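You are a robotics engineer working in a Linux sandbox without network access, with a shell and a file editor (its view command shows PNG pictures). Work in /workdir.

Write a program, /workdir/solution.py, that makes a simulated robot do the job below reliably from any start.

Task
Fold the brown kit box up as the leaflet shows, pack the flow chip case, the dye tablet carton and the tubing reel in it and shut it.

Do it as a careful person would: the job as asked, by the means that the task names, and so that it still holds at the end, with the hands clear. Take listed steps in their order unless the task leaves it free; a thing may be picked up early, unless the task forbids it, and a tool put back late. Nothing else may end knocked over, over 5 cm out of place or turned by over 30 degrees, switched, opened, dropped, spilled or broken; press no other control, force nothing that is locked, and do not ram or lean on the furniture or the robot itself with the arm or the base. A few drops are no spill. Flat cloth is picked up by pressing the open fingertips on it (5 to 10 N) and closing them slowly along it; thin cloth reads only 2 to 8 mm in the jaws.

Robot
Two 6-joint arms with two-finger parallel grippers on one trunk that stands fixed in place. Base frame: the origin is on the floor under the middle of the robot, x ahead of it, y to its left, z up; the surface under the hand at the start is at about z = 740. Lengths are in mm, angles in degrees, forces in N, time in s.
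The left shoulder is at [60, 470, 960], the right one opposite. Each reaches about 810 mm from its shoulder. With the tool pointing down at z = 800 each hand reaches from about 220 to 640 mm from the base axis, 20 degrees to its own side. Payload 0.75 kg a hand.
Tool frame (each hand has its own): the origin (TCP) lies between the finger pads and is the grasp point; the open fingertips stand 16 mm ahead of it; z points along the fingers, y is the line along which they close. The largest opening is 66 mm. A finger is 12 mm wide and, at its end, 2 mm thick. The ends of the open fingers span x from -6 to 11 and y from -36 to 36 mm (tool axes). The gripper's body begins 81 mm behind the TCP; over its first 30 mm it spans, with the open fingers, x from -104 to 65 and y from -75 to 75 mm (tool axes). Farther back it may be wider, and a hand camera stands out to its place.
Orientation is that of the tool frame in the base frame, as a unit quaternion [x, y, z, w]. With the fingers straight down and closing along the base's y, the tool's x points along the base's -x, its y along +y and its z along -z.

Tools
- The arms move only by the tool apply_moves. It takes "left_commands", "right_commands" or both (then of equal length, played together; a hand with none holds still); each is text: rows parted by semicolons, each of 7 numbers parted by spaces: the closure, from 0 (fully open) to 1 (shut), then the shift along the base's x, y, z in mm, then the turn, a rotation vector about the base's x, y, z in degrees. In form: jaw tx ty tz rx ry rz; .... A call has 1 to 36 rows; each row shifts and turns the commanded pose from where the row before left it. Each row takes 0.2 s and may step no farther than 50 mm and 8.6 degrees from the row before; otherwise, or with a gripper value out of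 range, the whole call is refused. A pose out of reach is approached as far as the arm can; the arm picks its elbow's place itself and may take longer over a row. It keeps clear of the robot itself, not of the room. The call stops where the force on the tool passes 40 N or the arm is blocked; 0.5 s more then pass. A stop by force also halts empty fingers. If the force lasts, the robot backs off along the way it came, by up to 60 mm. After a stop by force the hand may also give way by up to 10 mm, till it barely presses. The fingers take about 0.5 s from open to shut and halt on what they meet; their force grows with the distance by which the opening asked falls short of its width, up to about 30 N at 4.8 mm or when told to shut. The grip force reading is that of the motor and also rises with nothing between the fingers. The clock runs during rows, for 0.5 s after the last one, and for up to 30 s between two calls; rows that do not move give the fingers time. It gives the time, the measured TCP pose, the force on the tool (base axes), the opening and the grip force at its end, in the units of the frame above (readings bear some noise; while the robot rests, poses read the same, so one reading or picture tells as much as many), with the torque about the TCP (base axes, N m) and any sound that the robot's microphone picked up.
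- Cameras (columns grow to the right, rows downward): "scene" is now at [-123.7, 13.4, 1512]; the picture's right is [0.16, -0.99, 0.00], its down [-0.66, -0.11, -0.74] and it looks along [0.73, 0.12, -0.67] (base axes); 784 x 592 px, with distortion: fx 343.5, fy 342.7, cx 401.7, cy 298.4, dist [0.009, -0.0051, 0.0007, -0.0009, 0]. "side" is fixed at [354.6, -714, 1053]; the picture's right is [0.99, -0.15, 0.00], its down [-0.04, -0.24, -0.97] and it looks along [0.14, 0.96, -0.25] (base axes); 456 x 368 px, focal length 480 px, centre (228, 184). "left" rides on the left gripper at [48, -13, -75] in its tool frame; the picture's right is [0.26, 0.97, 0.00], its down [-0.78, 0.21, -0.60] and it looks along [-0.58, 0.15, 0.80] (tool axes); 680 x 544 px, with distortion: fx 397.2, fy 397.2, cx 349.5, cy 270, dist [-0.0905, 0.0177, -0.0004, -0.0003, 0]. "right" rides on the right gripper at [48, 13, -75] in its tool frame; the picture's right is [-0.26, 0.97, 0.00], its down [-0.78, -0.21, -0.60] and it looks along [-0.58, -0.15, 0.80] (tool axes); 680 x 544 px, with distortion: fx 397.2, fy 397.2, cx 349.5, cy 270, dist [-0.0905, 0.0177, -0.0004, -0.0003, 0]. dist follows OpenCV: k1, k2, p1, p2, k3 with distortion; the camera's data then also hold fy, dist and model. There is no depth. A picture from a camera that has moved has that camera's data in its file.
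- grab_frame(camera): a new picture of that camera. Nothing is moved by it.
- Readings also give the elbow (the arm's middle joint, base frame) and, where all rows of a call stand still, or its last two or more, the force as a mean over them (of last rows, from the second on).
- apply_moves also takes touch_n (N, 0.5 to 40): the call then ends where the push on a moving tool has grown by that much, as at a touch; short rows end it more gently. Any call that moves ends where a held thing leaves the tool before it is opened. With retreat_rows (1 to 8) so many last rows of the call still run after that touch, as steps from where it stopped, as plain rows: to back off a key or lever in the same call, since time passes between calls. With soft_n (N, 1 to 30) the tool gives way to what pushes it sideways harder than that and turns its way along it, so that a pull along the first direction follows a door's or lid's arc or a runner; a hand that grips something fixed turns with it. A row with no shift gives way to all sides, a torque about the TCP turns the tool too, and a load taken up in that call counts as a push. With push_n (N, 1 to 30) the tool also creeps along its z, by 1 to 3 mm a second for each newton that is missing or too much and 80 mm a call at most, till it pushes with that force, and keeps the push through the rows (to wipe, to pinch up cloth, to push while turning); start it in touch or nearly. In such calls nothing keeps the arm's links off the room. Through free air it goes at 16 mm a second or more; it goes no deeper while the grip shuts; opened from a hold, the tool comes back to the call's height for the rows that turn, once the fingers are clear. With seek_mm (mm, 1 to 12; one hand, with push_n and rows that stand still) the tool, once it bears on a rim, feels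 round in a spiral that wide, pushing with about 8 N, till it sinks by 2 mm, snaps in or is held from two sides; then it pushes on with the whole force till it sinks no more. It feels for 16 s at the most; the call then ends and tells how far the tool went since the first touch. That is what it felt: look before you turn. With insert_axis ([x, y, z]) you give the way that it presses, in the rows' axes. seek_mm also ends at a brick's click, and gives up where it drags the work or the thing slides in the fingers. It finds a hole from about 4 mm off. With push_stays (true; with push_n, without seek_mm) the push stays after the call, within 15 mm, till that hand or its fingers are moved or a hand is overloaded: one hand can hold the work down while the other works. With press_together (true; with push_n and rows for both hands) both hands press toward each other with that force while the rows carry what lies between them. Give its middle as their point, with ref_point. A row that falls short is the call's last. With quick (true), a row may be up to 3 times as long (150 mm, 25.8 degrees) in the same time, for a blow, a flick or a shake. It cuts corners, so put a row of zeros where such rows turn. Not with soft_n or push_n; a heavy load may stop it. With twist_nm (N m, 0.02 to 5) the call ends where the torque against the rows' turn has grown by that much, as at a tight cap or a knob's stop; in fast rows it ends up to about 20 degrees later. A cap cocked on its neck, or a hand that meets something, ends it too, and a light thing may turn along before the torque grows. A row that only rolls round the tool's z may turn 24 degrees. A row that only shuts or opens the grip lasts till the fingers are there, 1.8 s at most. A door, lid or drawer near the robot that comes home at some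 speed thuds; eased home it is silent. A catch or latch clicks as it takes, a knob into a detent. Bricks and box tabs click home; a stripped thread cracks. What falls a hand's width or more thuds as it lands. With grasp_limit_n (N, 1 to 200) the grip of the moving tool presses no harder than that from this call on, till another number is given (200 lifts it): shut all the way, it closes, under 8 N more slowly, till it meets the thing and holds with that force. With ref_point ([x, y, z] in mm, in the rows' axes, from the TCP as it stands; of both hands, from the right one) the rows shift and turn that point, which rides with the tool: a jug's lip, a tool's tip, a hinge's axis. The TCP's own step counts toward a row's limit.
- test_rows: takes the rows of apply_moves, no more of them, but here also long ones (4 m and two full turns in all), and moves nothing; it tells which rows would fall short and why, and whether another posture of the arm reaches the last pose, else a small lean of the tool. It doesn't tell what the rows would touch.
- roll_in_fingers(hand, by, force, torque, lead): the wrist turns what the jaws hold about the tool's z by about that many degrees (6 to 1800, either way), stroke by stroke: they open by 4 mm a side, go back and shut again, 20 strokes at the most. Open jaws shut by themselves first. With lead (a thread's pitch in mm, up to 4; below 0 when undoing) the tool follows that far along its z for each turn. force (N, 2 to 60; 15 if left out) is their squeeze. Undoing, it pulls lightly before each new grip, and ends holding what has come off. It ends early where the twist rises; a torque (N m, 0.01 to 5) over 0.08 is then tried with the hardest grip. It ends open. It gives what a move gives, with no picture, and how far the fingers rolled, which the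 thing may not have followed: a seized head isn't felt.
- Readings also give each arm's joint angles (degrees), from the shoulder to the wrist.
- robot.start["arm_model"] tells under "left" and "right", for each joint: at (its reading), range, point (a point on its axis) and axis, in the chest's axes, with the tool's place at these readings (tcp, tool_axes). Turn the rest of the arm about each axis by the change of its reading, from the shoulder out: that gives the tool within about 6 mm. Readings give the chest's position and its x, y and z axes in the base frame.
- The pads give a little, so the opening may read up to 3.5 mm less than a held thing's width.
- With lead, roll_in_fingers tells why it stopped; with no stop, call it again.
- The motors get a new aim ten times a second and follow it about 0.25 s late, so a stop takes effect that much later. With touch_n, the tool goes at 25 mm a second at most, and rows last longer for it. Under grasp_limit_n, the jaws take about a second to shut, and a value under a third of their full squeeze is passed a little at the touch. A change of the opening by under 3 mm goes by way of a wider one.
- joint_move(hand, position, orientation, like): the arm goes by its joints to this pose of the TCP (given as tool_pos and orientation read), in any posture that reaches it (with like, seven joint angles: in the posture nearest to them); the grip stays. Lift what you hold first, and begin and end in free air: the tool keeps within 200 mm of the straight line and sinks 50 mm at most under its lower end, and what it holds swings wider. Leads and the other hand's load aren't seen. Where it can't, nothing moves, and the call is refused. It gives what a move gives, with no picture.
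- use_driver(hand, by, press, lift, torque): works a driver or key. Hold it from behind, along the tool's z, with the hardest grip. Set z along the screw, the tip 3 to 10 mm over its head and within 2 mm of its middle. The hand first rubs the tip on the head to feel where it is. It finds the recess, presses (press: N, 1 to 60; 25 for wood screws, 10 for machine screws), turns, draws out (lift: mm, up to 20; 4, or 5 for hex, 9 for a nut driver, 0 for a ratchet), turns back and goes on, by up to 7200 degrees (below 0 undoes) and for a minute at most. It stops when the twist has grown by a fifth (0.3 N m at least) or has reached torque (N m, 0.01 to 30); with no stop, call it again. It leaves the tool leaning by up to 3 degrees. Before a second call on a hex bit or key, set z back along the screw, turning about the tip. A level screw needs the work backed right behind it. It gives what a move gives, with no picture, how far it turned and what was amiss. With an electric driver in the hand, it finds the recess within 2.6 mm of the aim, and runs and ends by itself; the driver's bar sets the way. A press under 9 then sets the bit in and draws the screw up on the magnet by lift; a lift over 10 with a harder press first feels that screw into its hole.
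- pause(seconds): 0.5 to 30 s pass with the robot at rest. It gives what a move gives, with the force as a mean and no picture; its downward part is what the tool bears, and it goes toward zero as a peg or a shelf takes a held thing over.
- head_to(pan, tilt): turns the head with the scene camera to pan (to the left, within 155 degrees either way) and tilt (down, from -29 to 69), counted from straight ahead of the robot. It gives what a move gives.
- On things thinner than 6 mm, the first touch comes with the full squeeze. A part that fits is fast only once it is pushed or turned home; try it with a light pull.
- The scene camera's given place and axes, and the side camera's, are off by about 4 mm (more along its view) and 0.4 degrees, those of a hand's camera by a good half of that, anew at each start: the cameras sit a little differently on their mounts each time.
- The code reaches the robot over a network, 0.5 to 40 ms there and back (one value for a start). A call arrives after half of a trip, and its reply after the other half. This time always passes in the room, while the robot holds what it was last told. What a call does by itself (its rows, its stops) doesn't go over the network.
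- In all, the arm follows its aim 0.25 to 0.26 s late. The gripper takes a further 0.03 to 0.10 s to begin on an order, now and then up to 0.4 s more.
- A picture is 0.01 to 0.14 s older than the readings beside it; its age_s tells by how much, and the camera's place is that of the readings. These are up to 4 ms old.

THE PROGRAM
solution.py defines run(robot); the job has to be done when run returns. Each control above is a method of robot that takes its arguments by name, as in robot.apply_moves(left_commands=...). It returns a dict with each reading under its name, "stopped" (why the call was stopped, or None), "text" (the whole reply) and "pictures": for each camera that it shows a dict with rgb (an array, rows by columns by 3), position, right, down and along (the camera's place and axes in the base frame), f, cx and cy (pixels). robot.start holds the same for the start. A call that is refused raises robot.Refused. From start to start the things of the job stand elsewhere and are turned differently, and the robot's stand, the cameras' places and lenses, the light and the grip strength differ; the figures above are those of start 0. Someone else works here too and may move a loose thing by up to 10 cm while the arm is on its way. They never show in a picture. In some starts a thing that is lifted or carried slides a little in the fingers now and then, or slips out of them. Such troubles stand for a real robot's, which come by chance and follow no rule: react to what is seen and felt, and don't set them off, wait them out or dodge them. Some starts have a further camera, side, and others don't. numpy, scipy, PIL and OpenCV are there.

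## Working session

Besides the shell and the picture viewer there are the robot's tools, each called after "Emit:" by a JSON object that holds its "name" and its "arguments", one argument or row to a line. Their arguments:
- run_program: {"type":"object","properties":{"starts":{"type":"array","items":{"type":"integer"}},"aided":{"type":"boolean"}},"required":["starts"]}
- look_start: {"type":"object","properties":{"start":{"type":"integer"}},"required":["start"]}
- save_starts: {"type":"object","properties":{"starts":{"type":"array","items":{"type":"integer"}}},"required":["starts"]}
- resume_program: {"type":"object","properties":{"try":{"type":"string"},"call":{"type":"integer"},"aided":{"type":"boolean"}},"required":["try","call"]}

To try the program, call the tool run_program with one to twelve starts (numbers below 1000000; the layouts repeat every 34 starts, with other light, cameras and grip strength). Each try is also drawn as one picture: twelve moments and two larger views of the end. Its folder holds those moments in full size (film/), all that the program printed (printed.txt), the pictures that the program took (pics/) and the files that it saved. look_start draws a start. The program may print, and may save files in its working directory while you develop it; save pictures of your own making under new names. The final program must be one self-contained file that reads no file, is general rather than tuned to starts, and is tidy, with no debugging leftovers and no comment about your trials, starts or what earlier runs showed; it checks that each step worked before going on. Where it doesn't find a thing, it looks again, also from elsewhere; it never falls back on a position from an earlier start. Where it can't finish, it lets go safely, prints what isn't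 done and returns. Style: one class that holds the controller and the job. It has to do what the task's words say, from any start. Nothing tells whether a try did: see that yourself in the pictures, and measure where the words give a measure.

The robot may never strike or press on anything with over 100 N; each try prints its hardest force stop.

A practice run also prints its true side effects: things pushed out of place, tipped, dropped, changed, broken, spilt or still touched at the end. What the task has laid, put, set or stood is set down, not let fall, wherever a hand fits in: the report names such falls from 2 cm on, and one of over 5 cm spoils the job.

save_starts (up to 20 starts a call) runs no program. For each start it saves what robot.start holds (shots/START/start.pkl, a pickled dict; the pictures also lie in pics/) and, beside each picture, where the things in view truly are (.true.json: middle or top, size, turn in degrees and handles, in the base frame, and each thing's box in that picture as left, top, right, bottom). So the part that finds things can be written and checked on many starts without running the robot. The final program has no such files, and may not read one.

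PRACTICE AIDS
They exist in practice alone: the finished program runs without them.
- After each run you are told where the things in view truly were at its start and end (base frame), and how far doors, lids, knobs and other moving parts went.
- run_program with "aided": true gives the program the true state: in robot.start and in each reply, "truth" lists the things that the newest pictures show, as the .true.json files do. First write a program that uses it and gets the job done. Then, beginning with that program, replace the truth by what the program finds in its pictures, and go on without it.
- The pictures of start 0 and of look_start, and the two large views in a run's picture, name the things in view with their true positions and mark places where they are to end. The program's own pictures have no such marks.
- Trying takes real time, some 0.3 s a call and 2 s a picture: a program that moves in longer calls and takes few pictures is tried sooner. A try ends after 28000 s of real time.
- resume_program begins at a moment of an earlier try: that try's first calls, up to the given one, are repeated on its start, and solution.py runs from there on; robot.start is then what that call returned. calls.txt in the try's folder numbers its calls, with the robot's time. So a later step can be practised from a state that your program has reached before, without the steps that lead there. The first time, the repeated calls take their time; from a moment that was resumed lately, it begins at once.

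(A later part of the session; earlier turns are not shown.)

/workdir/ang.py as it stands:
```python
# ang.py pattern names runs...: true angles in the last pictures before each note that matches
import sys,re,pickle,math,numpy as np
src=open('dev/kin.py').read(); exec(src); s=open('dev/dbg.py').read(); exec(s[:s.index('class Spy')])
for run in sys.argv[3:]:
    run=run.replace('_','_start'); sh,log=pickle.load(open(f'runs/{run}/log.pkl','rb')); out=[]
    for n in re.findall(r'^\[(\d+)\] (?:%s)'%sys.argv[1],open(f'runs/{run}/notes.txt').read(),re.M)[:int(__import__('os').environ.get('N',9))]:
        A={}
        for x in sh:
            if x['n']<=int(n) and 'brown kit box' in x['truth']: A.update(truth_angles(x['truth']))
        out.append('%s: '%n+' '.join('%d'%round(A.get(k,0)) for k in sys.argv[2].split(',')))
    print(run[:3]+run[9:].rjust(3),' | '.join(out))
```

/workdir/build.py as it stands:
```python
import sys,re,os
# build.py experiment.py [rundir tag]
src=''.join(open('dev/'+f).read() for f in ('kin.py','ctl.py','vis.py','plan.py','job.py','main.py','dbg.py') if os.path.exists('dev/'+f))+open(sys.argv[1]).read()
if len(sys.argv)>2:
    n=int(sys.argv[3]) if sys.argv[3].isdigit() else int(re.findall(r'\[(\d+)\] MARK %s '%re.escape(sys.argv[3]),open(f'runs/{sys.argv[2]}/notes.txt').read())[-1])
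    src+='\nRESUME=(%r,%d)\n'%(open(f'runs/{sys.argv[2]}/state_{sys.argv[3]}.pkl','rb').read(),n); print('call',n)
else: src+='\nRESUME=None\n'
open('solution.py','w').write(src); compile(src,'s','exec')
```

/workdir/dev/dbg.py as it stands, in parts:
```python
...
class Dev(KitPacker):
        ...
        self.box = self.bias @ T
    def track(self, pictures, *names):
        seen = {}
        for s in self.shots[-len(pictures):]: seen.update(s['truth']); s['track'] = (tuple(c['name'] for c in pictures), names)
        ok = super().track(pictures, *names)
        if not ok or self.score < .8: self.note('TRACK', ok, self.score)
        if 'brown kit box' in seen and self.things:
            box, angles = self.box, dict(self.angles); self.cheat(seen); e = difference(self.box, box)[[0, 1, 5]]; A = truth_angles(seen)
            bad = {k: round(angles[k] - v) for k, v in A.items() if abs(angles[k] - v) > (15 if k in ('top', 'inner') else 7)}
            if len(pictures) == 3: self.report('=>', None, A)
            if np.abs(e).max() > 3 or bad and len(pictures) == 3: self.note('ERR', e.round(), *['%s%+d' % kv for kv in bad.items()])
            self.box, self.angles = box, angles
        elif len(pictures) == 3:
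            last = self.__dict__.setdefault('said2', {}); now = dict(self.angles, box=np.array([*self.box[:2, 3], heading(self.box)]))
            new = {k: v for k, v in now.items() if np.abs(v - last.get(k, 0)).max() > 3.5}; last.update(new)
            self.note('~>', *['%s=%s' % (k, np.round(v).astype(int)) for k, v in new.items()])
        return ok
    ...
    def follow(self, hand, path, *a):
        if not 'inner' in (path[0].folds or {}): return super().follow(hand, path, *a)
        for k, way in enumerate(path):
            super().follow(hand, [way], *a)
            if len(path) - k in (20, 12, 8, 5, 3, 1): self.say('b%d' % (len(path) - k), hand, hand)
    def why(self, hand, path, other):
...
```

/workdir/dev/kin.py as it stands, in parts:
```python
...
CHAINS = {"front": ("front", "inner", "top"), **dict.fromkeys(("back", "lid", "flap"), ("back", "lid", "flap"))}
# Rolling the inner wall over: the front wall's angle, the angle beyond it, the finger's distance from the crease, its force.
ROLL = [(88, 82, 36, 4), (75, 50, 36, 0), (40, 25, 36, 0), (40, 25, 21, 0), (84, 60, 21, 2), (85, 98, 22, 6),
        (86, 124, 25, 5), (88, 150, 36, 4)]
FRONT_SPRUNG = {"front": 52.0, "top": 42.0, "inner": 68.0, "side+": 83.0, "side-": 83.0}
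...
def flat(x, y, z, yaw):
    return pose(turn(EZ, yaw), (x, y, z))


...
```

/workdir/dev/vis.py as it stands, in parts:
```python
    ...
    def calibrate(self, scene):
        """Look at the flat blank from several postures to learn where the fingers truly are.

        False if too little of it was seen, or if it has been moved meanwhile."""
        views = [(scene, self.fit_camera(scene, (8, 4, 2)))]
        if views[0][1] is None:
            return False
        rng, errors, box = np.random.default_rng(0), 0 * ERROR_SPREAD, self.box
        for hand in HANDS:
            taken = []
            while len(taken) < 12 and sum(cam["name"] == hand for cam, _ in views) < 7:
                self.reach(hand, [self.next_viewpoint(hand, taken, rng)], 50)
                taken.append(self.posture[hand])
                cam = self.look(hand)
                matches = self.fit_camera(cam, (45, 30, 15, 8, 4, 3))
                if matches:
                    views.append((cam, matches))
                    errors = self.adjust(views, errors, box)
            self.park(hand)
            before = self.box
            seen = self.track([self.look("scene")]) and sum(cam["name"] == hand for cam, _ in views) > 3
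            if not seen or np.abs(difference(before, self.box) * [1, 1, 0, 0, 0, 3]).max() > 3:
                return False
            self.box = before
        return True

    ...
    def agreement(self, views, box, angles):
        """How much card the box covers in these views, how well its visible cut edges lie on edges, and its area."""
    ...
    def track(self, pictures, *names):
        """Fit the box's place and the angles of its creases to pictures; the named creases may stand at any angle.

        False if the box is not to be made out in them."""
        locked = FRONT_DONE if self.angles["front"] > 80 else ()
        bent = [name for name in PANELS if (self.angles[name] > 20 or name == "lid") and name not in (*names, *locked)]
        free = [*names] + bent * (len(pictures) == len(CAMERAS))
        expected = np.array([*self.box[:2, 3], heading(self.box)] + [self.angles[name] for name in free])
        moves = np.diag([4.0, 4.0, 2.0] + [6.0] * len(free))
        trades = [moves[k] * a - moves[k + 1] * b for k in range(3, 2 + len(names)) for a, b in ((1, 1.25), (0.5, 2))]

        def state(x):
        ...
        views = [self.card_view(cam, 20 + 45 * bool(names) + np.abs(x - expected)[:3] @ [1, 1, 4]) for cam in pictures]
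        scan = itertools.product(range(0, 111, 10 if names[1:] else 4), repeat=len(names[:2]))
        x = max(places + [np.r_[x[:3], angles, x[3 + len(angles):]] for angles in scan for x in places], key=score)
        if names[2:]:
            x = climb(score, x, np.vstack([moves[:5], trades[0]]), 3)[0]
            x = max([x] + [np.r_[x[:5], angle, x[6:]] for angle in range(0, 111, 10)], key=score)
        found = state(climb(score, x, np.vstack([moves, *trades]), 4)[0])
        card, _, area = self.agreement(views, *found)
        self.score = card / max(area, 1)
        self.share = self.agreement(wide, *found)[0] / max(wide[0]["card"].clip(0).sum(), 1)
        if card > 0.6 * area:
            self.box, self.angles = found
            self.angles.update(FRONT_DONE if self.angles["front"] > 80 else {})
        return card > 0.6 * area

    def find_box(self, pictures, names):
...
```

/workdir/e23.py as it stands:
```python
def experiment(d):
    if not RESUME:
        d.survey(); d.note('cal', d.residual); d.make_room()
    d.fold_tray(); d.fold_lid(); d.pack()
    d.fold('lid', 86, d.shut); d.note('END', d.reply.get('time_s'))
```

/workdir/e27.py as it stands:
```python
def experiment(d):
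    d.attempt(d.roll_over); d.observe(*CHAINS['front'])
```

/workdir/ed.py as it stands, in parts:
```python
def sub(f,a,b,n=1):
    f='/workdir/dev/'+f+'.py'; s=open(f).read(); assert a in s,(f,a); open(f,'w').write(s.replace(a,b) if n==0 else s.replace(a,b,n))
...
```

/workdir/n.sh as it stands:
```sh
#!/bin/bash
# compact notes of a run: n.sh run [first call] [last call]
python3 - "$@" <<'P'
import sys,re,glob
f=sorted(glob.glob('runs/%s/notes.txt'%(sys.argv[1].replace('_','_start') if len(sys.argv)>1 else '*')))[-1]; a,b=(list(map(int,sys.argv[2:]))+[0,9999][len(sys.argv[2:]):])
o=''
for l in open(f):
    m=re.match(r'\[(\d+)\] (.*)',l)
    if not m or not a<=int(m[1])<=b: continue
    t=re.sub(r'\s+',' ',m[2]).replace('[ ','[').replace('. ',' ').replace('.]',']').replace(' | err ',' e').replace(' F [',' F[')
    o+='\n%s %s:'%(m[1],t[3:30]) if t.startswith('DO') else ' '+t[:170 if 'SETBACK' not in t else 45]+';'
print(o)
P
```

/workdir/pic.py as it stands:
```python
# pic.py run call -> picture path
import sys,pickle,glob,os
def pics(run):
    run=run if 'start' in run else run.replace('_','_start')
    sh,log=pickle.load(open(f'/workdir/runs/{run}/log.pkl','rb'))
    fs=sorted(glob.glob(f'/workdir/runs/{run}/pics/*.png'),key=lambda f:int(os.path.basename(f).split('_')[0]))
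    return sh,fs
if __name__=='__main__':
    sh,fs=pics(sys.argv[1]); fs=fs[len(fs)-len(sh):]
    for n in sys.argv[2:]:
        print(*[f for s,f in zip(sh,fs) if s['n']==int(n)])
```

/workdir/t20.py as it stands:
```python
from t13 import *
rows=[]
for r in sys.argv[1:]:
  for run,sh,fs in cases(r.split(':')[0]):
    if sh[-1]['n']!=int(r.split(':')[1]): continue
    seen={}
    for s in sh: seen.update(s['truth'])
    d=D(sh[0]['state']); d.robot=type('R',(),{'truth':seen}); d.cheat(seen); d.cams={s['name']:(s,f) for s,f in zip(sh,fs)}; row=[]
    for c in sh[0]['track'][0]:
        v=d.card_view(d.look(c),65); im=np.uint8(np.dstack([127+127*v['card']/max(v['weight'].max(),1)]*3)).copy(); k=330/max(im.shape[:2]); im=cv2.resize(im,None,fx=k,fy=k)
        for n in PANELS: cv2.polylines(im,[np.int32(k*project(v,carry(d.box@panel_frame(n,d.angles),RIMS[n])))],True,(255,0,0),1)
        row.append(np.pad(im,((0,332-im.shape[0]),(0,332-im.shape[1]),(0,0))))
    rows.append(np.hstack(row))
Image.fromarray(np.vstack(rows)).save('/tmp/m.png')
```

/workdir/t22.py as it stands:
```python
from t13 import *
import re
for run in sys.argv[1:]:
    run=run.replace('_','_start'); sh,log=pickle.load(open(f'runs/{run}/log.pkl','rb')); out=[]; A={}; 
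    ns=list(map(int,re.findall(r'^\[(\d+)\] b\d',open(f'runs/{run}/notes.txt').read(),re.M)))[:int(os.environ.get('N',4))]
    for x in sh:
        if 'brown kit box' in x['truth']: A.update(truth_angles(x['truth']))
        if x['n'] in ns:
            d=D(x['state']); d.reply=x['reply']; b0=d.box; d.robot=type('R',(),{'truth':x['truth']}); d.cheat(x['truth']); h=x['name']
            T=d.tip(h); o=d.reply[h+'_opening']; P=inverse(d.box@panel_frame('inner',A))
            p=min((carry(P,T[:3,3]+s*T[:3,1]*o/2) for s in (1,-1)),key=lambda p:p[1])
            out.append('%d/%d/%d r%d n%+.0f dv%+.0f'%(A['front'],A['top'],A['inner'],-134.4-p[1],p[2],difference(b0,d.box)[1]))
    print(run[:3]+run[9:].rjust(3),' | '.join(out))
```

```bash
cd /workdir && export OMP_NUM_THREADS=1; N=8 python3 ang.py 'DO roll|b\d|squeezed|rocked' side+,side-,fear+,fear-,front,top,inner 062_42 061_42 061_22 061_30 061_35 061_36 061_37 061_40 061_44
```

```text
062 42 467: 0 0 0 0 0 0 0 | 488: 83 83 103 103 92 62 13 | 497: 83 82 90 89 52 30 2 | 502: 83 82 91 92 89 35 2 | 506: 83 83 101 99 91 58 15 | 509: 84 84 99 98 91 51 48 | 512: 88 88 89 89 88 70 85 | 514: 88 88 90 90 90 70 106
061 42 467: 84 82 90 89 44 1 1 | 489: 83 83 101 98 91 49 42 | 493: 83 82 90 89 83 34 24 | 497: 83 82 92 93 88 53 40 | 500: 85 85 90 90 88 55 72 | 504: 87 87 90 90 89 58 110 | 506: 88 88 90 90 90 61 119 | 508: 88 88 90 90 90 61 119
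061 22 421: 84 82 91 88 43 1 1 | 442: 85 85 98 98 91 64 26 | 446: 85 82 92 88 82 45 14 | 450: 86 86 91 90 84 73 25 | 453: 90 90 89 89 86 90 32 | 457: 90 90 90 90 89 97 62 | 459: 89 89 90 90 90 80 100
061 30 348: 85 83 87 90 43 1 1 | 370: 84 84 98 101 91 62 25 | 374: 85 83 88 90 82 44 13 | 378: 85 85 92 93 87 70 25 | 381: 89 89 89 89 87 91 29 | 385: 90 90 90 90 89 97 62 | 387: 89 89 90 90 90 80 100
061 35 382: 84 82 88 87 43 1 1 | 405: 84 84 101 101 91 58 27 | 409: 84 83 89 88 84 40 14 | 413: 85 85 94 94 87 67 26 | 416: 89 89 89 89 87 93 30 | 420: 90 90 90 90 89 97 62 | 422: 89 89 90 90 90 80 100
061 36 353: 84 82 88 90 39 12 1 | 374: 84 84 98 100 91 59 31 | 378: 84 82 88 90 80 43 18 | 382: 85 85 90 90 84 68 31 | 385: 89 89 89 89 87 88 37 | 389: 90 90 90 90 89 97 62 | 391: 89 89 90 90 90 82 98
061 37 375: 84 83 87 90 43 1 1 | 396: 84 84 102 102 91 58 29 | 400: 84 82 88 90 81 43 16 | 404: 84 84 92 92 86 63 31 | 407: 89 89 89 89 87 86 39 | 411: 90 90 90 90 89 97 62 | 413: 89 89 90 90 90 80 100
061 40 389: 84 83 90 91 44 1 1 | 410: 87 87 95 95 88 78 14 | 414: 85 83 89 89 81 54 4 | 418: 88 88 89 89 83 84 11 | 421: 90 90 89 89 84 84 37 | 425: 90 90 90 90 89 96 64 | 427: 89 89 90 90 90 80 101
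061 44 396: 84 82 89 88 43 1 1 | 418: 84 84 98 99 91 59 32 | 422: 84 82 89 88 82 39 17 | 426: 84 84 91 92 87 61 32 | 429: 88 88 89 89 87 83 40 | 433: 90 90 90 90 90 96 62 | 435: 89 89 90 90 90 80 101 | 834: 89 89 90 90 90 85 94
```

```bash
cd /workdir && cat ed.py && cat > p.py <<'E'
from ed import *
sub('kin','''ROLL = [(88, 82, 36, 4), (75, 50, 36, 0), (40, 25, 36, 0), (40, 25, 21, 0), (84, 60, 21, 2), (85, 98, 22, 6),
        (86, 124, 25, 5), (88, 150, 36, 4)]''','''ROLL = [(88, 82, 36, 4), (73, 50, 33, 0), (77, 75, 33, 2), (80, 100, 33, 3), (83, 122, 33, 4), (88, 150, 35, 4)]''')
sub('dbg','(20, 12, 8, 5, 3, 1)','(13, 10, 8, 6, 4, 1)')
E
python3 p.py && python3 build.py e27.py 061_start42 467
```

```text
def sub(f,a,b,n=1):
    f='/workdir/dev/'+f+'.py'; s=open(f).read(); assert a in s,(f,a); open(f,'w').write(s.replace(a,b) if n==0 else s.replace(a,b,n))
def put(f,name,text,after=None):
    """replace (or add) the method or function of this name"""
    import re
    f='/workdir/dev/'+f+'.py'; s=open(f).read()
    def span(name):
        m=re.search(r'^( *)(@[\w.()]+\n *)?def %s\('%name,s,re.M)
        if not m: return None
        e=re.search(r'\n+(?= {0,%d}\S)'%len(m.group(1)),s[m.end():])
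        return m.start(),(m.end()+e.start() if e else len(s.rstrip('\n')))
    sp=span(name); text=text.strip('\n'); gap='\n\n' if text.startswith(' ') else '\n\n\n'
    if sp and not text: s=s[:sp[0]]+s[sp[1]:].lstrip('\n')
    elif sp: s=s[:sp[0]]+text+s[sp[1]:]
    elif after: e=span(after)[1]; s=s[:e]+gap+text+s[e:]
    else: s=s.rstrip('\n')+gap+text+'\n'
    open(f,'w').write(s)
call 467
```

Emit:
{"name": "resume_program", "arguments": {
  "try": "061_start42",
  "call": 467,
  "aided": true
}}

```text
start 42: the program ran to its end; ended at 1088 s after 54 calls; force stops 0; side effects: none; picture: runs/063_start42/film.png
truly, at the start (base frame, mm): brown kit box middle [395.0, -67.0, 741.0], turned -170.0 degrees; flow chip case middle [415.0, 224.0, 749.0], turned -87.0 degrees; brown kit box inside top [395.0, -69.0, 743.0], turned -170.0 degrees; dye tablet carton middle [320.0, 267.0, 749.0], turned -13.0 degrees; tubing reel middle [276.0, -424.0, 749.0], turned -158.0 degrees; brown kit box lid middle [431.0, -263.0, 741.0], turned to 0.0 degrees (shut 90.0, open 0.0); brown kit box back wall middle [413.0, -168.0, 741.0], turned to -0.0 degrees (shut 90.0, open 0.0); brown kit box right lid wing middle [336.0, -284.0, 741.0], turned to 0.0 degrees (shut 90.0, open 0.0); brown kit box right back ear middle [308.0, -187.0, 741.0], turned to 0.0 degrees (shut 90.0, open 0.0); brown kit box lid flap middle [447.0, -354.0, 741.0], turned to 0.0 degrees (shut 90.0, open 0.0); brown kit box right front ear middle [271.0, 14.0, 741.0], turned to -0.0 degrees (shut 90.0, open 0.0); brown kit box left lid wing middle [526.0, -249.0, 741.0], turned to 0.0 degrees (shut 90.0, open 0.0); brown kit box left back ear middle [519.0, -148.0, 741.0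], turned to 0.0 degrees (shut 90.0, open 0.0); brown kit box inner wall middle [366.0, 90.0, 741.0], turned to -0.0 degrees (shut 90.0, open 0.0); brown kit box wall top middle [371.0, 62.0, 741.0], turned to -0.0 degrees (shut 90.0, open 0.0); brown kit box right side middle [290.0, -87.0, 741.0], turned to -0.0 degrees (shut 90.0, open 0.0)
truly, at the end (base frame, mm): brown kit box middle [409.0, 37.0, 742.0], turned 177.0 degrees; flow chip case middle [451.0, 339.0, 749.0], turned -89.0 degrees; brown kit box inside top [409.0, 36.0, 743.0], turned 177.0 degrees; dye tablet carton middle [318.0, 340.0, 749.0], turned -5.0 degrees; tubing reel middle [276.0, -424.0, 749.0], turned -158.0 degrees; brown kit box lid flap middle [393.0, -241.0, 805.0], turned to 1.1 degrees (shut 90.0, open 0.0); brown kit box right lid wing middle [301.0, -153.0, 771.0], turned to 0.3 degrees (shut 90.0, open 0.0); brown kit box lid middle [398.0, -156.0, 769.0], turned to 22.8 degrees (shut 90.0, open 0.0); brown kit box wall top middle [414.0, 111.0, 793.0], turned to 79.6 degrees (shut 90.0, open 0.0); brown kit box right front ear middle [361.0, 114.0, 768.0], turned to 89.6 degrees (shut 90.0, open 0.0); brown kit box left lid wing middle [494.0, -165.0, 770.0], turned to -2.0 degrees (shut 90.0, open 0.0); brown kit box front wall middle [414.0, 114.0, 767.0], turned to 89.5 degrees (shut 90.0, open 0.0); brown kit box inner wall middle [413.0, 107.0, 769.0], turned to 99.4 degrees (shut 90.0, open 0.0); brown kit box left front ear middle [466.0, 107.0, 768.0], turned to 89.6 degrees (shut 90.0, open 0.0); brown kit box right back ear middle [321.0, -59.0, 767.0], turned to -0.9 degrees (shut 90.0, open 0.0); brown kit box right side middle [327.0, 42.0, 767.0], turned to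 88.8 degrees (shut 90.0, open 0.0)
truly, parts that move: brown kit box lid turns from 90 (shut) to 0 (open) degrees: 0 at the start, 0 to 23.7 on the way, 22.8 at the end; brown kit box back wall turns from 90 (shut) to 0 (open) degrees: -0 at the start, -0 to 0.2 on the way, -0 at the end; brown kit box right lid wing turns from 90 (shut) to 0 (open) degrees: 0 at the start, 0 to 0.4 on the way, 0.3 at the end; brown kit box right back ear turns from 90 (shut) to 0 (open) degrees: 0 at the start, -1 to 0 on the way, -0.9 at the end; brown kit box lid flap turns from 90 (shut) to 0 (open) degrees: 0 at the start, 0 to 1.1 on the way, 1.1 at the end; brown kit box right front ear turns from 90 (shut) to 0 (open) degrees: -0 at the start, -0 to 109.3 on the way, 89.6 at the end; brown kit box left lid wing turns from 90 (shut) to 0 (open) degrees: 0 at the start, -2 to 0 on the way, -2 at the end; brown kit box left back ear turns from 90 (shut) to 0 (open) degrees: 0 at the start, -1.2 to 0 on the way, -1.1 at the end
```

```bash
cd /workdir && export OMP_NUM_THREADS=1; N=6 python3 t22.py 063_42; ./n.sh
```

```text
063 42 91/61/12 r33 n+1 dv+1 | 75/35/2 r27 n-1 dv+1 | 87/45/4 r24 n-1 dv+1 | 91/60/18 r23 n+0 dv+1 | 87/92/33 r26 n-0 dv+1 | 88/97/53 r30 n-0 dv+1

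467 roll_over: plan left 0.95 [-1 34 20 0]; b13 fear+=102 fear-=102 front=92 inner=13 top=61 e[1 1 1] F[0 -1 5] o 50; b10 fear+=90 fear-=89 front=76 inner=3 top=36 e[0 -2 -1] F[-3 1 0] o 30; b8 front=87 top=46 e[0 0 2] F[1 -3 2] o 41; b6 fear+=99 fear-=99 front=91 inner=18 top=61 e[0 2 3] F[4 -3 8] o 48; b4 fear+=90 fear-=90 front=88 inner=33 side+=89 side-=89 top=93 e[3 -2 -4] F[2 0 5] o 43; b1 inner=53 top=97 e[0 -1 0] F[3 1 5] o 31; squeezed inner=62 e[0 6 9] F[3 -2 16] o 19; rocked front=90 inner=71 top=89 e[-1 14 11] F[3 1 8] o 24; heard: click, click; rocked inner=101 top=80 e[-2 8 8] F[3 0 5] o 13; => box=[409 37 742 177 0];
```

```bash
cd /workdir && cat > p.py <<'E'
from ed import *
sub('kin','''ROLL = [(88, 82, 36, 4), (73, 50, 33, 0), (77, 75, 33, 2), (80, 100, 33, 3), (83, 122, 33, 4), (88, 150, 35, 4)]''','''ROLL = [(88, 86, 36, 4), (81, 62, 36, 0), (82, 82, 35, 2), (81, 102, 33, 3), (83, 124, 32, 4), (88, 150, 34, 4)]''')
sub('dbg','(13, 10, 8, 6, 4, 1)','(11, 9, 7, 5, 3, 1)')
E
python3 p.py && python3 build.py e27.py 061_start42 467
```

```text
call 467
```

Emit:
{"name": "resume_program", "arguments": {
  "try": "061_start42",
  "call": 467,
  "aided": true
}}

```text
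start 42: the program ran to its end; ended at 1086 s after 52 calls; force stops 0; side effects: none; picture: runs/064_start42/film.png
truly, at the start (base frame, mm): brown kit box middle [395.0, -67.0, 741.0], turned -170.0 degrees; flow chip case middle [415.0, 224.0, 749.0], turned -87.0 degrees; brown kit box inside top [395.0, -69.0, 743.0], turned -170.0 degrees; dye tablet carton middle [320.0, 267.0, 749.0], turned -13.0 degrees; tubing reel middle [276.0, -424.0, 749.0], turned -158.0 degrees; brown kit box lid middle [431.0, -263.0, 741.0], turned to 0.0 degrees (shut 90.0, open 0.0); brown kit box back wall middle [413.0, -168.0, 741.0], turned to -0.0 degrees (shut 90.0, open 0.0); brown kit box right lid wing middle [336.0, -284.0, 741.0], turned to 0.0 degrees (shut 90.0, open 0.0); brown kit box right back ear middle [308.0, -187.0, 741.0], turned to 0.0 degrees (shut 90.0, open 0.0); brown kit box lid flap middle [447.0, -354.0, 741.0], turned to 0.0 degrees (shut 90.0, open 0.0); brown kit box right front ear middle [271.0, 14.0, 741.0], turned to -0.0 degrees (shut 90.0, open 0.0); brown kit box left lid wing middle [526.0, -249.0, 741.0], turned to 0.0 degrees (shut 90.0, open 0.0); brown kit box left back ear middle [519.0, -148.0, 741.0], turned to 0.0 degrees (shut 90.0, open 0.0); brown kit box inner wall middle [366.0, 90.0, 741.0], turned to -0.0 degrees (shut 90.0, open 0.0); brown kit box wall top middle [371.0, 62.0, 741.0], turned to -0.0 degrees (shut 90.0, open 0.0); brown kit box right side middle [290.0, -87.0, 741.0], turned to -0.0 degrees (shut 90.0, open 0.0)
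truly, at the end (base frame, mm): brown kit box middle [410.0, 37.0, 742.0], turned 176.0 degrees; flow chip case middle [451.0, 339.0, 749.0], turned -89.0 degrees; brown kit box inside top [410.0, 36.0, 743.0], turned 176.0 degrees; dye tablet carton middle [318.0, 340.0, 749.0], turned -5.0 degrees; tubing reel middle [276.0, -424.0, 749.0], turned -158.0 degrees; brown kit box lid flap middle [392.0, -241.0, 805.0], turned to 1.1 degrees (shut 90.0, open 0.0); brown kit box right lid wing middle [301.0, -153.0, 771.0], turned to 0.3 degrees (shut 90.0, open 0.0); brown kit box lid middle [398.0, -156.0, 769.0], turned to 22.8 degrees (shut 90.0, open 0.0); brown kit box wall top middle [414.0, 111.0, 793.0], turned to 79.4 degrees (shut 90.0, open 0.0); brown kit box right front ear middle [362.0, 114.0, 768.0], turned to 89.6 degrees (shut 90.0, open 0.0); brown kit box left lid wing middle [494.0, -165.0, 770.0], turned to -2.0 degrees (shut 90.0, open 0.0); brown kit box front wall middle [415.0, 114.0, 767.0], turned to 89.5 degrees (shut 90.0, open 0.0); brown kit box inner wall middle [414.0, 107.0, 769.0], turned to 99.7 degrees (shut 90.0, open 0.0); brown kit box left front ear middle [467.0, 107.0, 768.0], turned to 89.6 degrees (shut 90.0, open 0.0); brown kit box right back ear middle [321.0, -59.0, 767.0], turned to -0.9 degrees (shut 90.0, open 0.0); brown kit box right side middle [328.0, 42.0, 767.0], turned to 88.8 degrees (shut 90.0, open 0.0)
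truly, parts that move: brown kit box lid turns from 90 (shut) to 0 (open) degrees: 0 at the start, 0 to 23.7 on the way, 22.8 at the end; brown kit box back wall turns from 90 (shut) to 0 (open) degrees: -0 at the start, -0 to 0.2 on the way, -0 at the end; brown kit box right lid wing turns from 90 (shut) to 0 (open) degrees: 0 at the start, 0 to 0.4 on the way, 0.3 at the end; brown kit box right back ear turns from 90 (shut) to 0 (open) degrees: 0 at the start, -1 to 0 on the way, -0.9 at the end; brown kit box lid flap turns from 90 (shut) to 0 (open) degrees: 0 at the start, 0 to 1.1 on the way, 1.1 at the end; brown kit box right front ear turns from 90 (shut) to 0 (open) degrees: -0 at the start, -0 to 109.7 on the way, 89.6 at the end; brown kit box left lid wing turns from 90 (shut) to 0 (open) degrees: 0 at the start, -2 to 0 on the way, -2 at the end; brown kit box left back ear turns from 90 (shut) to 0 (open) degrees: 0 at the start, -1.2 to 0 on the way, -1.1 at the end
```

```bash
cd /workdir && export OMP_NUM_THREADS=1; N=6 python3 t22.py 064_42; ./n.sh
```

```text
064 42 91/60/17 r33 n+0 dv+1 | 83/45/9 r31 n-1 dv+1 | 91/55/11 r29 n+0 dv+1 | 86/73/17 r29 n+0 dv+1 | 87/88/37 r27 n+0 dv+1 | 88/95/56 r28 n-0 dv+1

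467 roll_over: plan left 0.95 [-1 34 20 0]; b11 fear+=102 fear-=101 front=92 inner=18 top=60 e[0 1 1] F[0 -2 6] o 50; b9 fear+=90 fear-=89 front=84 inner=9 top=46 e[2 0 0] F[-2 1 0] o 40; b7 fear+=97 fear-=98 front=91 inner=12 top=55 e[2 3 1] F[0 0 4] o 49; b5 fear+=93 fear-=93 front=87 inner=17 side-=86 top=73 e[1 3 1] F[0 1 5] o 49; b3 fear+=89 fear-=89 inner=38 side+=89 side-=89 top=89 e[2 0 -4] F[2 1 4] o 41; b1 inner=56 top=96 e[0 -2 0] F[4 1 4] o 31; squeezed inner=63 e[-1 6 10] F[3 -1 16] o 18; rocked front=90 inner=74 top=87 e[-2 14 11] F[2 2 8] o 23; heard: click, click; rocked inner=101 top=80 e[-3 8 8] F[3 -1 7] o 13; => box=[410 37 742 176 0];
```

```bash
cd /workdir && cat > p.py <<'E'
from ed import *
sub('vis','def track(self, pictures, *names):','def track(self, pictures, *names, least=0.55):')
sub('vis','''        False if the box is not to be made out in them."""''','''        False if the box and the card that is seen do not cover this share of each other at least."""''')
sub('vis','''        self.score = card / max(area, 1)
        self.share = self.agreement(wide, *found)[0] / max(wide[0]["card"].clip(0).sum(), 1)
        if card > 0.6 * area:
''','''        self.score = min(card / max(area, 1), self.agreement(wide, *found)[0] / max(wide[0]["card"].clip(0).sum(), 1))
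        seen = card > least * area and self.agreement(wide, *found)[0] >= least * wide[0]["card"].clip(0).sum()
        if seen:
''')
sub('vis','''        return card > 0.6 * area
''','''        return seen
''')
sub('vis','''        before = self.box
        for u, v, free in itertools.product((0, -90, 90), (0, -90, 90), dict.fromkeys((names, CHAINS["back"], CHAINS["front"]))):
            self.box = before @ flat(u, v, 0, 0)
            if self.track(pictures, *free):''','''        before, chains = self.box, dict.fromkeys((names, CHAINS["back"], CHAINS["front"]))
        for least, u, v, free in itertools.product((0.77, 0.55), (0, -90, 90), (0, -90, 90), chains):
            self.box = before @ flat(u, v, 0, 0)
            if self.track(pictures, *free, least=least):''')
sub('dbg','def track(self, pictures, *names):','def track(self, pictures, *names, **k):')
sub('dbg','super().track(pictures, *names)','super().track(pictures, *names, **k)')
sub('dbg','(11, 9, 7, 5, 3, 1)','(11, 7, 5, 3)')
E
python3 p.py; export OMP_NUM_THREADS=1; cat t19.py; cat dry.py | head -40; (timeout 300 python3 dry.py 8 | tail -5)
```

```text
from t13 import *
cs=[c for r in sys.argv[1:] for c in cases(r.split(':')[0]) if int(r.split(':')[1])<=c[1][-1]['n']<=int(r.split(':')[2])]
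for run,n,k,names,p,e,A,sc,ev,t,b0 in mp.Pool(2).map(one,cs,1):
    print(run,n,k,names[:1],p.round().astype(int),{a:'%d%+d'%(A[a],v) for a,v in e.items() if abs(v)>6 and a!='inner'},'%.2f %.2f'%(sc,ev))
# dry run of the whole job against an ideal robot: dry.py starts... (V=1 for all notes)
import sys,pickle,os,time,io,re,numpy as np,multiprocessing as mp
sys.path.insert(0,'/workdir/dev'); from util import truth,start
os.makedirs('/tmp/dry',exist_ok=True)
src=''.join(open('dev/'+f+'.py').read() for f in ('kin','ctl','vis','plan','job','main')); os.chdir('/tmp/dry'); exec(compile(src,'src','exec'))
class D(KitPacker):
    score=0
    def read_angles(s,h): return s.posture[h]-s.trim[h] if h in s.trim else KitPacker.read_angles(s,h)
    learn_lag=say=check_grip=check_front=lambda *a,**k:None
    track=lambda *a:True
    def look(s,n): return KitPacker.look(s,n)
    def note(s,*a): s.log.append(a); hasattr(s,'f') and print('%d'%time.process_time(),*['%.1f'%x if isinstance(x,float) else x for x in a],file=s.f,flush=True)
    def find_things(s,*a): s.things=dict(s.world)
    def find_thing(s,c,n): return 1,s.world[n]
    def sliding(s,hold,source,goal):
        for n,T in s.world.items():
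            if T is source: s.world[n]=goal; s.slid=1
        return super().sliding(hold,source,goal)
    def move_thing(s,n,goal=None):
        s.slid=0; super().move_thing(n,goal)
        if not s.slid: s.packed.add(n) if goal is None else s.world.update({n:goal})
    def attempt(s,action,*a):
        k=len(s.log); super().attempt(action,*a); lid=s.angles['lid']*2
        if any(l[0]=='SETBACK' for l in s.log[k:]): return
        n=a[0] if a and isinstance(a[0],str) else ''
        s.angles.update({'cock_lid':{'lid':34},'start_side':{n:35,'lid':lid*.63},'fold_side':{n:83},'fold_ear':{n:92},'raise_front':{'front':48,'top':10,'inner':8},'roll_over':FRONT_DONE,
          'raise_back':{'back':44,'lid':33},'lead_panel':{n:47,'back':32,'lid':26} if n!='flap' else {n:45,'back':0,'lid':17},'fold_on_lid':{n:68 if n=='flap' else 92,'lid':11},'shut':{'lid':92,'back':89,'flap':86}}.get(action.__name__,{}))
def job(k):
    st=start(k); T=truth(k)
    class R:
        Refused=Exception; start=st
        def __getattr__(s,k): return lambda **kw: dict(st,stopped=None,text='',left_force=np.zeros(3),right_force=np.zeros(3))
    d=D(R()); d.log=[]; d.f=open('/tmp/dry/%d.txt'%k,'w'); t=time.process_time(); sys.stdout=io.StringIO()
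    d.world={n:flat(*T[n]['centre'],T[n]['yaw']) for n in SIZES}
    try:
        d.calibrate=lambda c: setattr(d,'look',lambda *a:True) or True; d.survey()
        d.make_room()
        if not os.environ.get('ROOM'): d.fold_tray(); d.fold_lid()
        else: d.angles.update(FRONT_DONE,**{'bear+':92,'bear-':92,'wing+':92,'wing-':92,'flap':68,'back':50,'lid':26})
        d.pack()
8 (1s): [ EXC TypeError("D.<lambda>() got an unexpected keyword argument 'least'") [('find_box', 892), ('observe', 1557), ('survey', 1701)]]
```

```bash
cd /workdir && export OMP_NUM_THREADS=1; sed -i 's/track=lambda \*a:True/track=lambda *a,**k:True/' dry.py; sed -i 's/d\.share/d.score/' t13.py t19.py t20.py; (timeout 400 python3 dry.py 8 24| tail -5); timeout 200 python3 t19.py 061_start22:820:2000 | tail -12
```

```text
8 (92s): @390,60,180 move_t:tubin<1.7 390,25,180> move_t:tubin/slide=0.1 move_t:tubin/travel=1.2 move_t:tubin/travel=1.2
24 (293s): @390,60,180 raise_:=0.9 move_t:tubin<1.2 390,25,180> move_t:tubin/slide=0.1 move_t:tubin/travel=1.1 move_t:tubin/travel=1.1
061_start22 821 2 () [-1 -2  0] {'flap': '66+13'} 0.92 0.92
061_start22 858 3 ('back',) [0 2 0] {'lid': '94+7', 'bear-': '91-6'} 0.91 0.91
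```

```bash
cd /workdir && cp -r dev old/dev_1555 && python3 build.py e23.py
```

```text
(no output)
```

Emit:
{"name": "run_program", "arguments": {
  "starts": [41,59,61,66,78,34,45,46,24,60,31,33],
  "aided": true
}}

```text
start 41: the program ran to its end; ended at 2077 s after 873 calls; force stops 0; side effects: none; picture: runs/065_start41/film.png
truly, at the start (base frame, mm): brown kit box middle [347.0, -63.0, 741.0], turned -22.0 degrees; flow chip case middle [396.0, 352.0, 749.0], turned -76.0 degrees; brown kit box inside top [348.0, -61.0, 743.0], turned -22.0 degrees; dye tablet carton middle [325.0, 283.0, 749.0], turned -95.0 degrees; tubing reel middle [309.0, -350.0, 749.0], turned 3.0 degrees; brown kit box left side middle [248.0, -22.0, 741.0], turned to -0.0 degrees (shut 90.0, open 0.0); brown kit box left front ear middle [209.0, -117.0, 741.0], turned to -0.0 degrees (shut 90.0, open 0.0); brown kit box front wall middle [308.0, -157.0, 741.0], turned to -0.0 degrees (shut 90.0, open 0.0); brown kit box left back ear middle [286.0, 72.0, 741.0], turned to 0.0 degrees (shut 90.0, open 0.0); brown kit box wall top middle [298.0, -184.0, 741.0], turned to -0.0 degrees (shut 90.0, open 0.0); brown kit box left lid wing middle [334.0, 161.0, 741.0], turned to 0.0 degrees (shut 90.0, open 0.0); brown kit box inner wall middle [287.0, -210.0, 741.0], turned to 0.0 degrees (shut 90.0, open 0.0); brown kit box back wall middle [385.0, 32.0, 741.0], turned to -0.0 degrees (shut 90.0, open 0.0); brown kit box right side middle [446.0, -103.0, 741.0], turned to -0.0 degrees (shut 90.0, open 0.0); brown kit box lid middle [422.0, 122.0, 741.0], turned to 0.0 degrees (shut 90.0, open 0.0); brown kit box right front ear middle [407.0, -198.0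, 741.0], turned to -0.0 degrees (shut 90.0, open 0.0)
truly, at the end (base frame, mm): brown kit box middle [397.0, 7.0, 741.0], turned 11.0 degrees; flow chip case middle [368.0, -1.0, 752.0], turned -79.0 degrees; brown kit box inside top [396.0, 8.0, 743.0], turned 11.0 degrees; dye tablet carton middle [433.0, -15.0, 752.0], turned 10.0 degrees; tubing reel middle [416.0, 47.0, 752.0], turned -108.0 degrees; brown kit box back wall middle [382.0, 83.0, 767.0], turned to 87.7 degrees (shut 90.0, open 0.0); brown kit box wall top middle [410.0, -65.0, 793.0], turned to 79.3 degrees (shut 90.0, open 0.0); brown kit box left front ear middle [359.0, -75.0, 767.0], turned to 89.6 degrees (shut 90.0, open 0.0); brown kit box right back ear middle [435.0, 89.0, 767.0], turned to 89.9 degrees (shut 90.0, open 0.0); brown kit box left back ear middle [331.0, 69.0, 767.0], turned to 89.8 degrees (shut 90.0, open 0.0); brown kit box front wall middle [411.0, -69.0, 767.0], turned to 89.5 degrees (shut 90.0, open 0.0); brown kit box inner wall middle [410.0, -62.0, 769.0], turned to 99.8 degrees (shut 90.0, open 0.0); brown kit box lid flap middle [409.0, -57.0, 765.0], turned to 84.9 degrees (shut 90.0, open 0.0); brown kit box right front ear middle [462.0, -56.0, 767.0], turned to 89.6 degrees (shut 90.0, open 0.0); brown kit box lid middle [395.0, 14.0, 789.0], turned to 94.9 degrees (shut 90.0, open 0.0); brown kit box left side middle [316.0, -9.0, 767.0], turned to 89.7 degrees (shut 90.0, open 0.0)
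truly, parts that move: brown kit box left side turns from 90 (shut) to 0 (open) degrees: -0 at the start, -0 to 140.2 on the way, 89.7 at the end; brown kit box left front ear turns from 90 (shut) to 0 (open) degrees: -0 at the start, -11.6 to 148.3 on the way, 89.6 at the end; brown kit box front wall turns from 90 (shut) to 0 (open) degrees: -0 at the start, -0.1 to 92.2 on the way, 89.5 at the end; brown kit box left back ear turns from 90 (shut) to 0 (open) degrees: 0 at the start, -11.6 to 158 on the way, 89.8 at the end; brown kit box wall top turns from 90 (shut) to 0 (open) degrees: -0 at the start, -0.1 to 91.9 on the way, 79.3 at the end; brown kit box left lid wing turns from 90 (shut) to 0 (open) degrees: 0 at the start, -0.3 to 157 on the way, 92.7 at the end; brown kit box inner wall turns from 90 (shut) to 0 (open) degrees: 0 at the start, 0 to 100.3 on the way, 99.8 at the end; brown kit box back wall turns from 90 (shut) to 0 (open) degrees: -0 at the start, -3.6 to 90.6 on the way, 87.7 at the end
Setback: the tubing reel is not in the fingers

start 59: the program ran to its end; ended at 1848 s after 819 calls; force stops 0; side effects: none; picture: runs/065_start59/film.png
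truly, at the start (base frame, mm): brown kit box middle [362.0, -43.0, 741.0], turned -157.0 degrees; flow chip case middle [522.0, 296.0, 749.0], turned 43.0 degrees; brown kit box inside top [363.0, -45.0, 743.0], turned -157.0 degrees; dye tablet carton middle [275.0, 263.0, 749.0], turned -105.0 degrees; tubing reel middle [338.0, -422.0, 749.0], turned 175.0 degrees; brown kit box back wall middle [402.0, -138.0, 741.0], turned to -0.0 degrees (shut 90.0, open 0.0); brown kit box lid middle [439.0, -227.0, 741.0], turned to 0.0 degrees (shut 90.0, open 0.0); brown kit box right back ear middle [303.0, -179.0, 741.0], turned to 0.0 degrees (shut 90.0, open 0.0); brown kit box left back ear middle [500.0, -96.0, 741.0], turned to 0.0 degrees (shut 90.0, open 0.0); brown kit box right lid wing middle [352.0, -267.0, 741.0], turned to 0.0 degrees (shut 90.0, open 0.0); brown kit box right side middle [263.0, -85.0, 741.0], turned to -0.0 degrees (shut 90.0, open 0.0); brown kit box left lid wing middle [529.0, -193.0, 741.0], turned to 0.0 degrees (shut 90.0, open 0.0); brown kit box left side middle [461.0, -2.0, 741.0], turned to -0.0 degrees (shut 90.0, open 0.0); brown kit box lid flap middle [475.0, -312.0, 741.0], turned to 0.0 degrees (shut 90.0, open 0.0); brown kit box front wall middle [322.0, 51.0, 741.0], turned to -0.0 degrees (shut 90.0, open 0.0); brown kit box right front ear middle [224.0, 10.0, 741.0], turned to -0.0 degrees (shut 90.0, open 0.0)
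truly, at the end (base frame, mm): brown kit box middle [401.0, 19.0, 741.0], turned -173.0 degrees; flow chip case middle [369.0, 20.0, 752.0], turned -84.0 degrees; brown kit box inside top [401.0, 18.0, 743.0], turned -173.0 degrees; dye tablet carton middle [429.0, 51.0, 752.0], turned 8.0 degrees; tubing reel middle [430.0, -12.0, 752.0], turned -24.0 degrees; brown kit box wall top middle [392.0, 92.0, 793.0], turned to 77.2 degrees (shut 90.0, open 0.0); brown kit box front wall middle [392.0, 95.0, 767.0], turned to 89.6 degrees (shut 90.0, open 0.0); brown kit box right front ear middle [340.0, 86.0, 767.0], turned to 89.6 degrees (shut 90.0, open 0.0); brown kit box inner wall middle [392.0, 88.0, 769.0], turned to 101.8 degrees (shut 90.0, open 0.0); brown kit box lid flap middle [393.0, 84.0, 765.0], turned to 85.0 degrees (shut 90.0, open 0.0); brown kit box left front ear middle [444.0, 98.0, 767.0], turned to 89.6 degrees (shut 90.0, open 0.0); brown kit box right back ear middle [357.0, -60.0, 767.0], turned to 90.0 degrees (shut 90.0, open 0.0); brown kit box back wall middle [410.0, -58.0, 767.0], turned to 87.7 degrees (shut 90.0, open 0.0); brown kit box left back ear middle [463.0, -47.0, 767.0], turned to 90.0 degrees (shut 90.0, open 0.0); brown kit box lid middle [402.0, 12.0, 789.0], turned to 94.8 degrees (shut 90.0, open 0.0); brown kit box right side middle [320.0, 9.0, 767.0], turned to 89.7 degrees (shut 90.0, open 0.0)
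truly, parts that move: brown kit box back wall turns from 90 (shut) to 0 (open) degrees: -0 at the start, -3.4 to 90.6 on the way, 87.7 at the end; brown kit box lid turns from 90 (shut) to 0 (open) degrees: 0 at the start, 0 to 94.8 on the way, 94.8 at the end; brown kit box right back ear turns from 90 (shut) to 0 (open) degrees: 0 at the start, -18.3 to 161.8 on the way, 90 at the end; brown kit box left back ear turns from 90 (shut) to 0 (open) degrees: 0 at the start, -16.7 to 157.6 on the way, 90 at the end; brown kit box right lid wing turns from 90 (shut) to 0 (open) degrees: 0 at the start, 0 to 157.9 on the way, 93.1 at the end; brown kit box right side turns from 90 (shut) to 0 (open) degrees: -0 at the start, -0 to 142.8 on the way, 89.7 at the end; brown kit box left lid wing turns from 90 (shut) to 0 (open) degrees: 0 at the start, -0.1 to 161.3 on the way, 94.8 at the end; brown kit box left side turns from 90 (shut) to 0 (open) degrees: -0 at the start, -0 to 142.3 on the way, 89.7 at the end
Setback: the flow chip case is not in the fingers

start 61: the program ran to its end; ended at 1759 s after 803 calls; force stops 0; side effects: none; picture: runs/065_start61/film.png
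truly, at the start (base frame, mm): brown kit box middle [470.0, 31.0, 741.0], turned -168.0 degrees; flow chip case middle [606.0, 257.0, 749.0], turned -141.0 degrees; brown kit box inside top [470.0, 29.0, 743.0], turned -168.0 degrees; dye tablet carton middle [373.0, 306.0, 749.0], turned 154.0 degrees; tubing reel middle [586.0, -333.0, 749.0], turned 162.0 degrees; brown kit box right back ear middle [386.0, -90.0, 741.0], turned to 0.0 degrees (shut 90.0, open 0.0); brown kit box right side middle [365.0, 9.0, 741.0], turned to -0.0 degrees (shut 90.0, open 0.0); brown kit box right lid wing middle [416.0, -187.0, 741.0], turned to 0.0 degrees (shut 90.0, open 0.0); brown kit box back wall middle [490.0, -69.0, 741.0], turned to -0.0 degrees (shut 90.0, open 0.0); brown kit box inner wall middle [437.0, 187.0, 741.0], turned to 0.0 degrees (shut 90.0, open 0.0); brown kit box wall top middle [443.0, 159.0, 741.0], turned to -0.0 degrees (shut 90.0, open 0.0); brown kit box right front ear middle [344.0, 110.0, 741.0], turned to -0.0 degrees (shut 90.0, open 0.0); brown kit box front wall middle [449.0, 131.0, 741.0], turned to -0.0 degrees (shut 90.0, open 0.0); brown kit box lid middle [510.0, -164.0, 741.0], turned to 0.0 degrees (shut 90.0, open 0.0); brown kit box left front ear middle [553.0, 153.0, 741.0], turned to -0.0 degrees (shut 90.0, open 0.0); brown kit box left back ear middle [595.0, -47.0, 741.0], turned to 0.0 degrees (shut 90.0, open 0.0)
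truly, at the end (base frame, mm): brown kit box middle [397.0, 22.0, 741.0], turned -179.0 degrees; flow chip case middle [365.0, 29.0, 752.0], turned 91.0 degrees; brown kit box inside top [397.0, 20.0, 743.0], turned -179.0 degrees; dye tablet carton middle [428.0, 50.0, 752.0], turned 3.0 degrees; tubing reel middle [425.0, -13.0, 752.0], turned -147.0 degrees; brown kit box wall top middle [396.0, 95.0, 793.0], turned to 79.5 degrees (shut 90.0, open 0.0); brown kit box right front ear middle [343.0, 94.0, 767.0], turned to 89.6 degrees (shut 90.0, open 0.0); brown kit box front wall middle [396.0, 99.0, 767.0], turned to 89.5 degrees (shut 90.0, open 0.0); brown kit box inner wall middle [396.0, 92.0, 769.0], turned to 99.6 degrees (shut 90.0, open 0.0); brown kit box lid flap middle [396.0, 87.0, 765.0], turned to 84.9 degrees (shut 90.0, open 0.0); brown kit box left front ear middle [448.0, 96.0, 767.0], turned to 89.6 degrees (shut 90.0, open 0.0); brown kit box right back ear middle [345.0, -52.0, 767.0], turned to 89.9 degrees (shut 90.0, open 0.0); brown kit box back wall middle [398.0, -56.0, 767.0], turned to 87.7 degrees (shut 90.0, open 0.0); brown kit box left back ear middle [451.0, -50.0, 767.0], turned to 89.9 degrees (shut 90.0, open 0.0); brown kit box lid middle [397.0, 15.0, 789.0], turned to 94.9 degrees (shut 90.0, open 0.0); brown kit box right side middle [315.0, 21.0, 767.0], turned to 89.7 degrees (shut 90.0, open 0.0)
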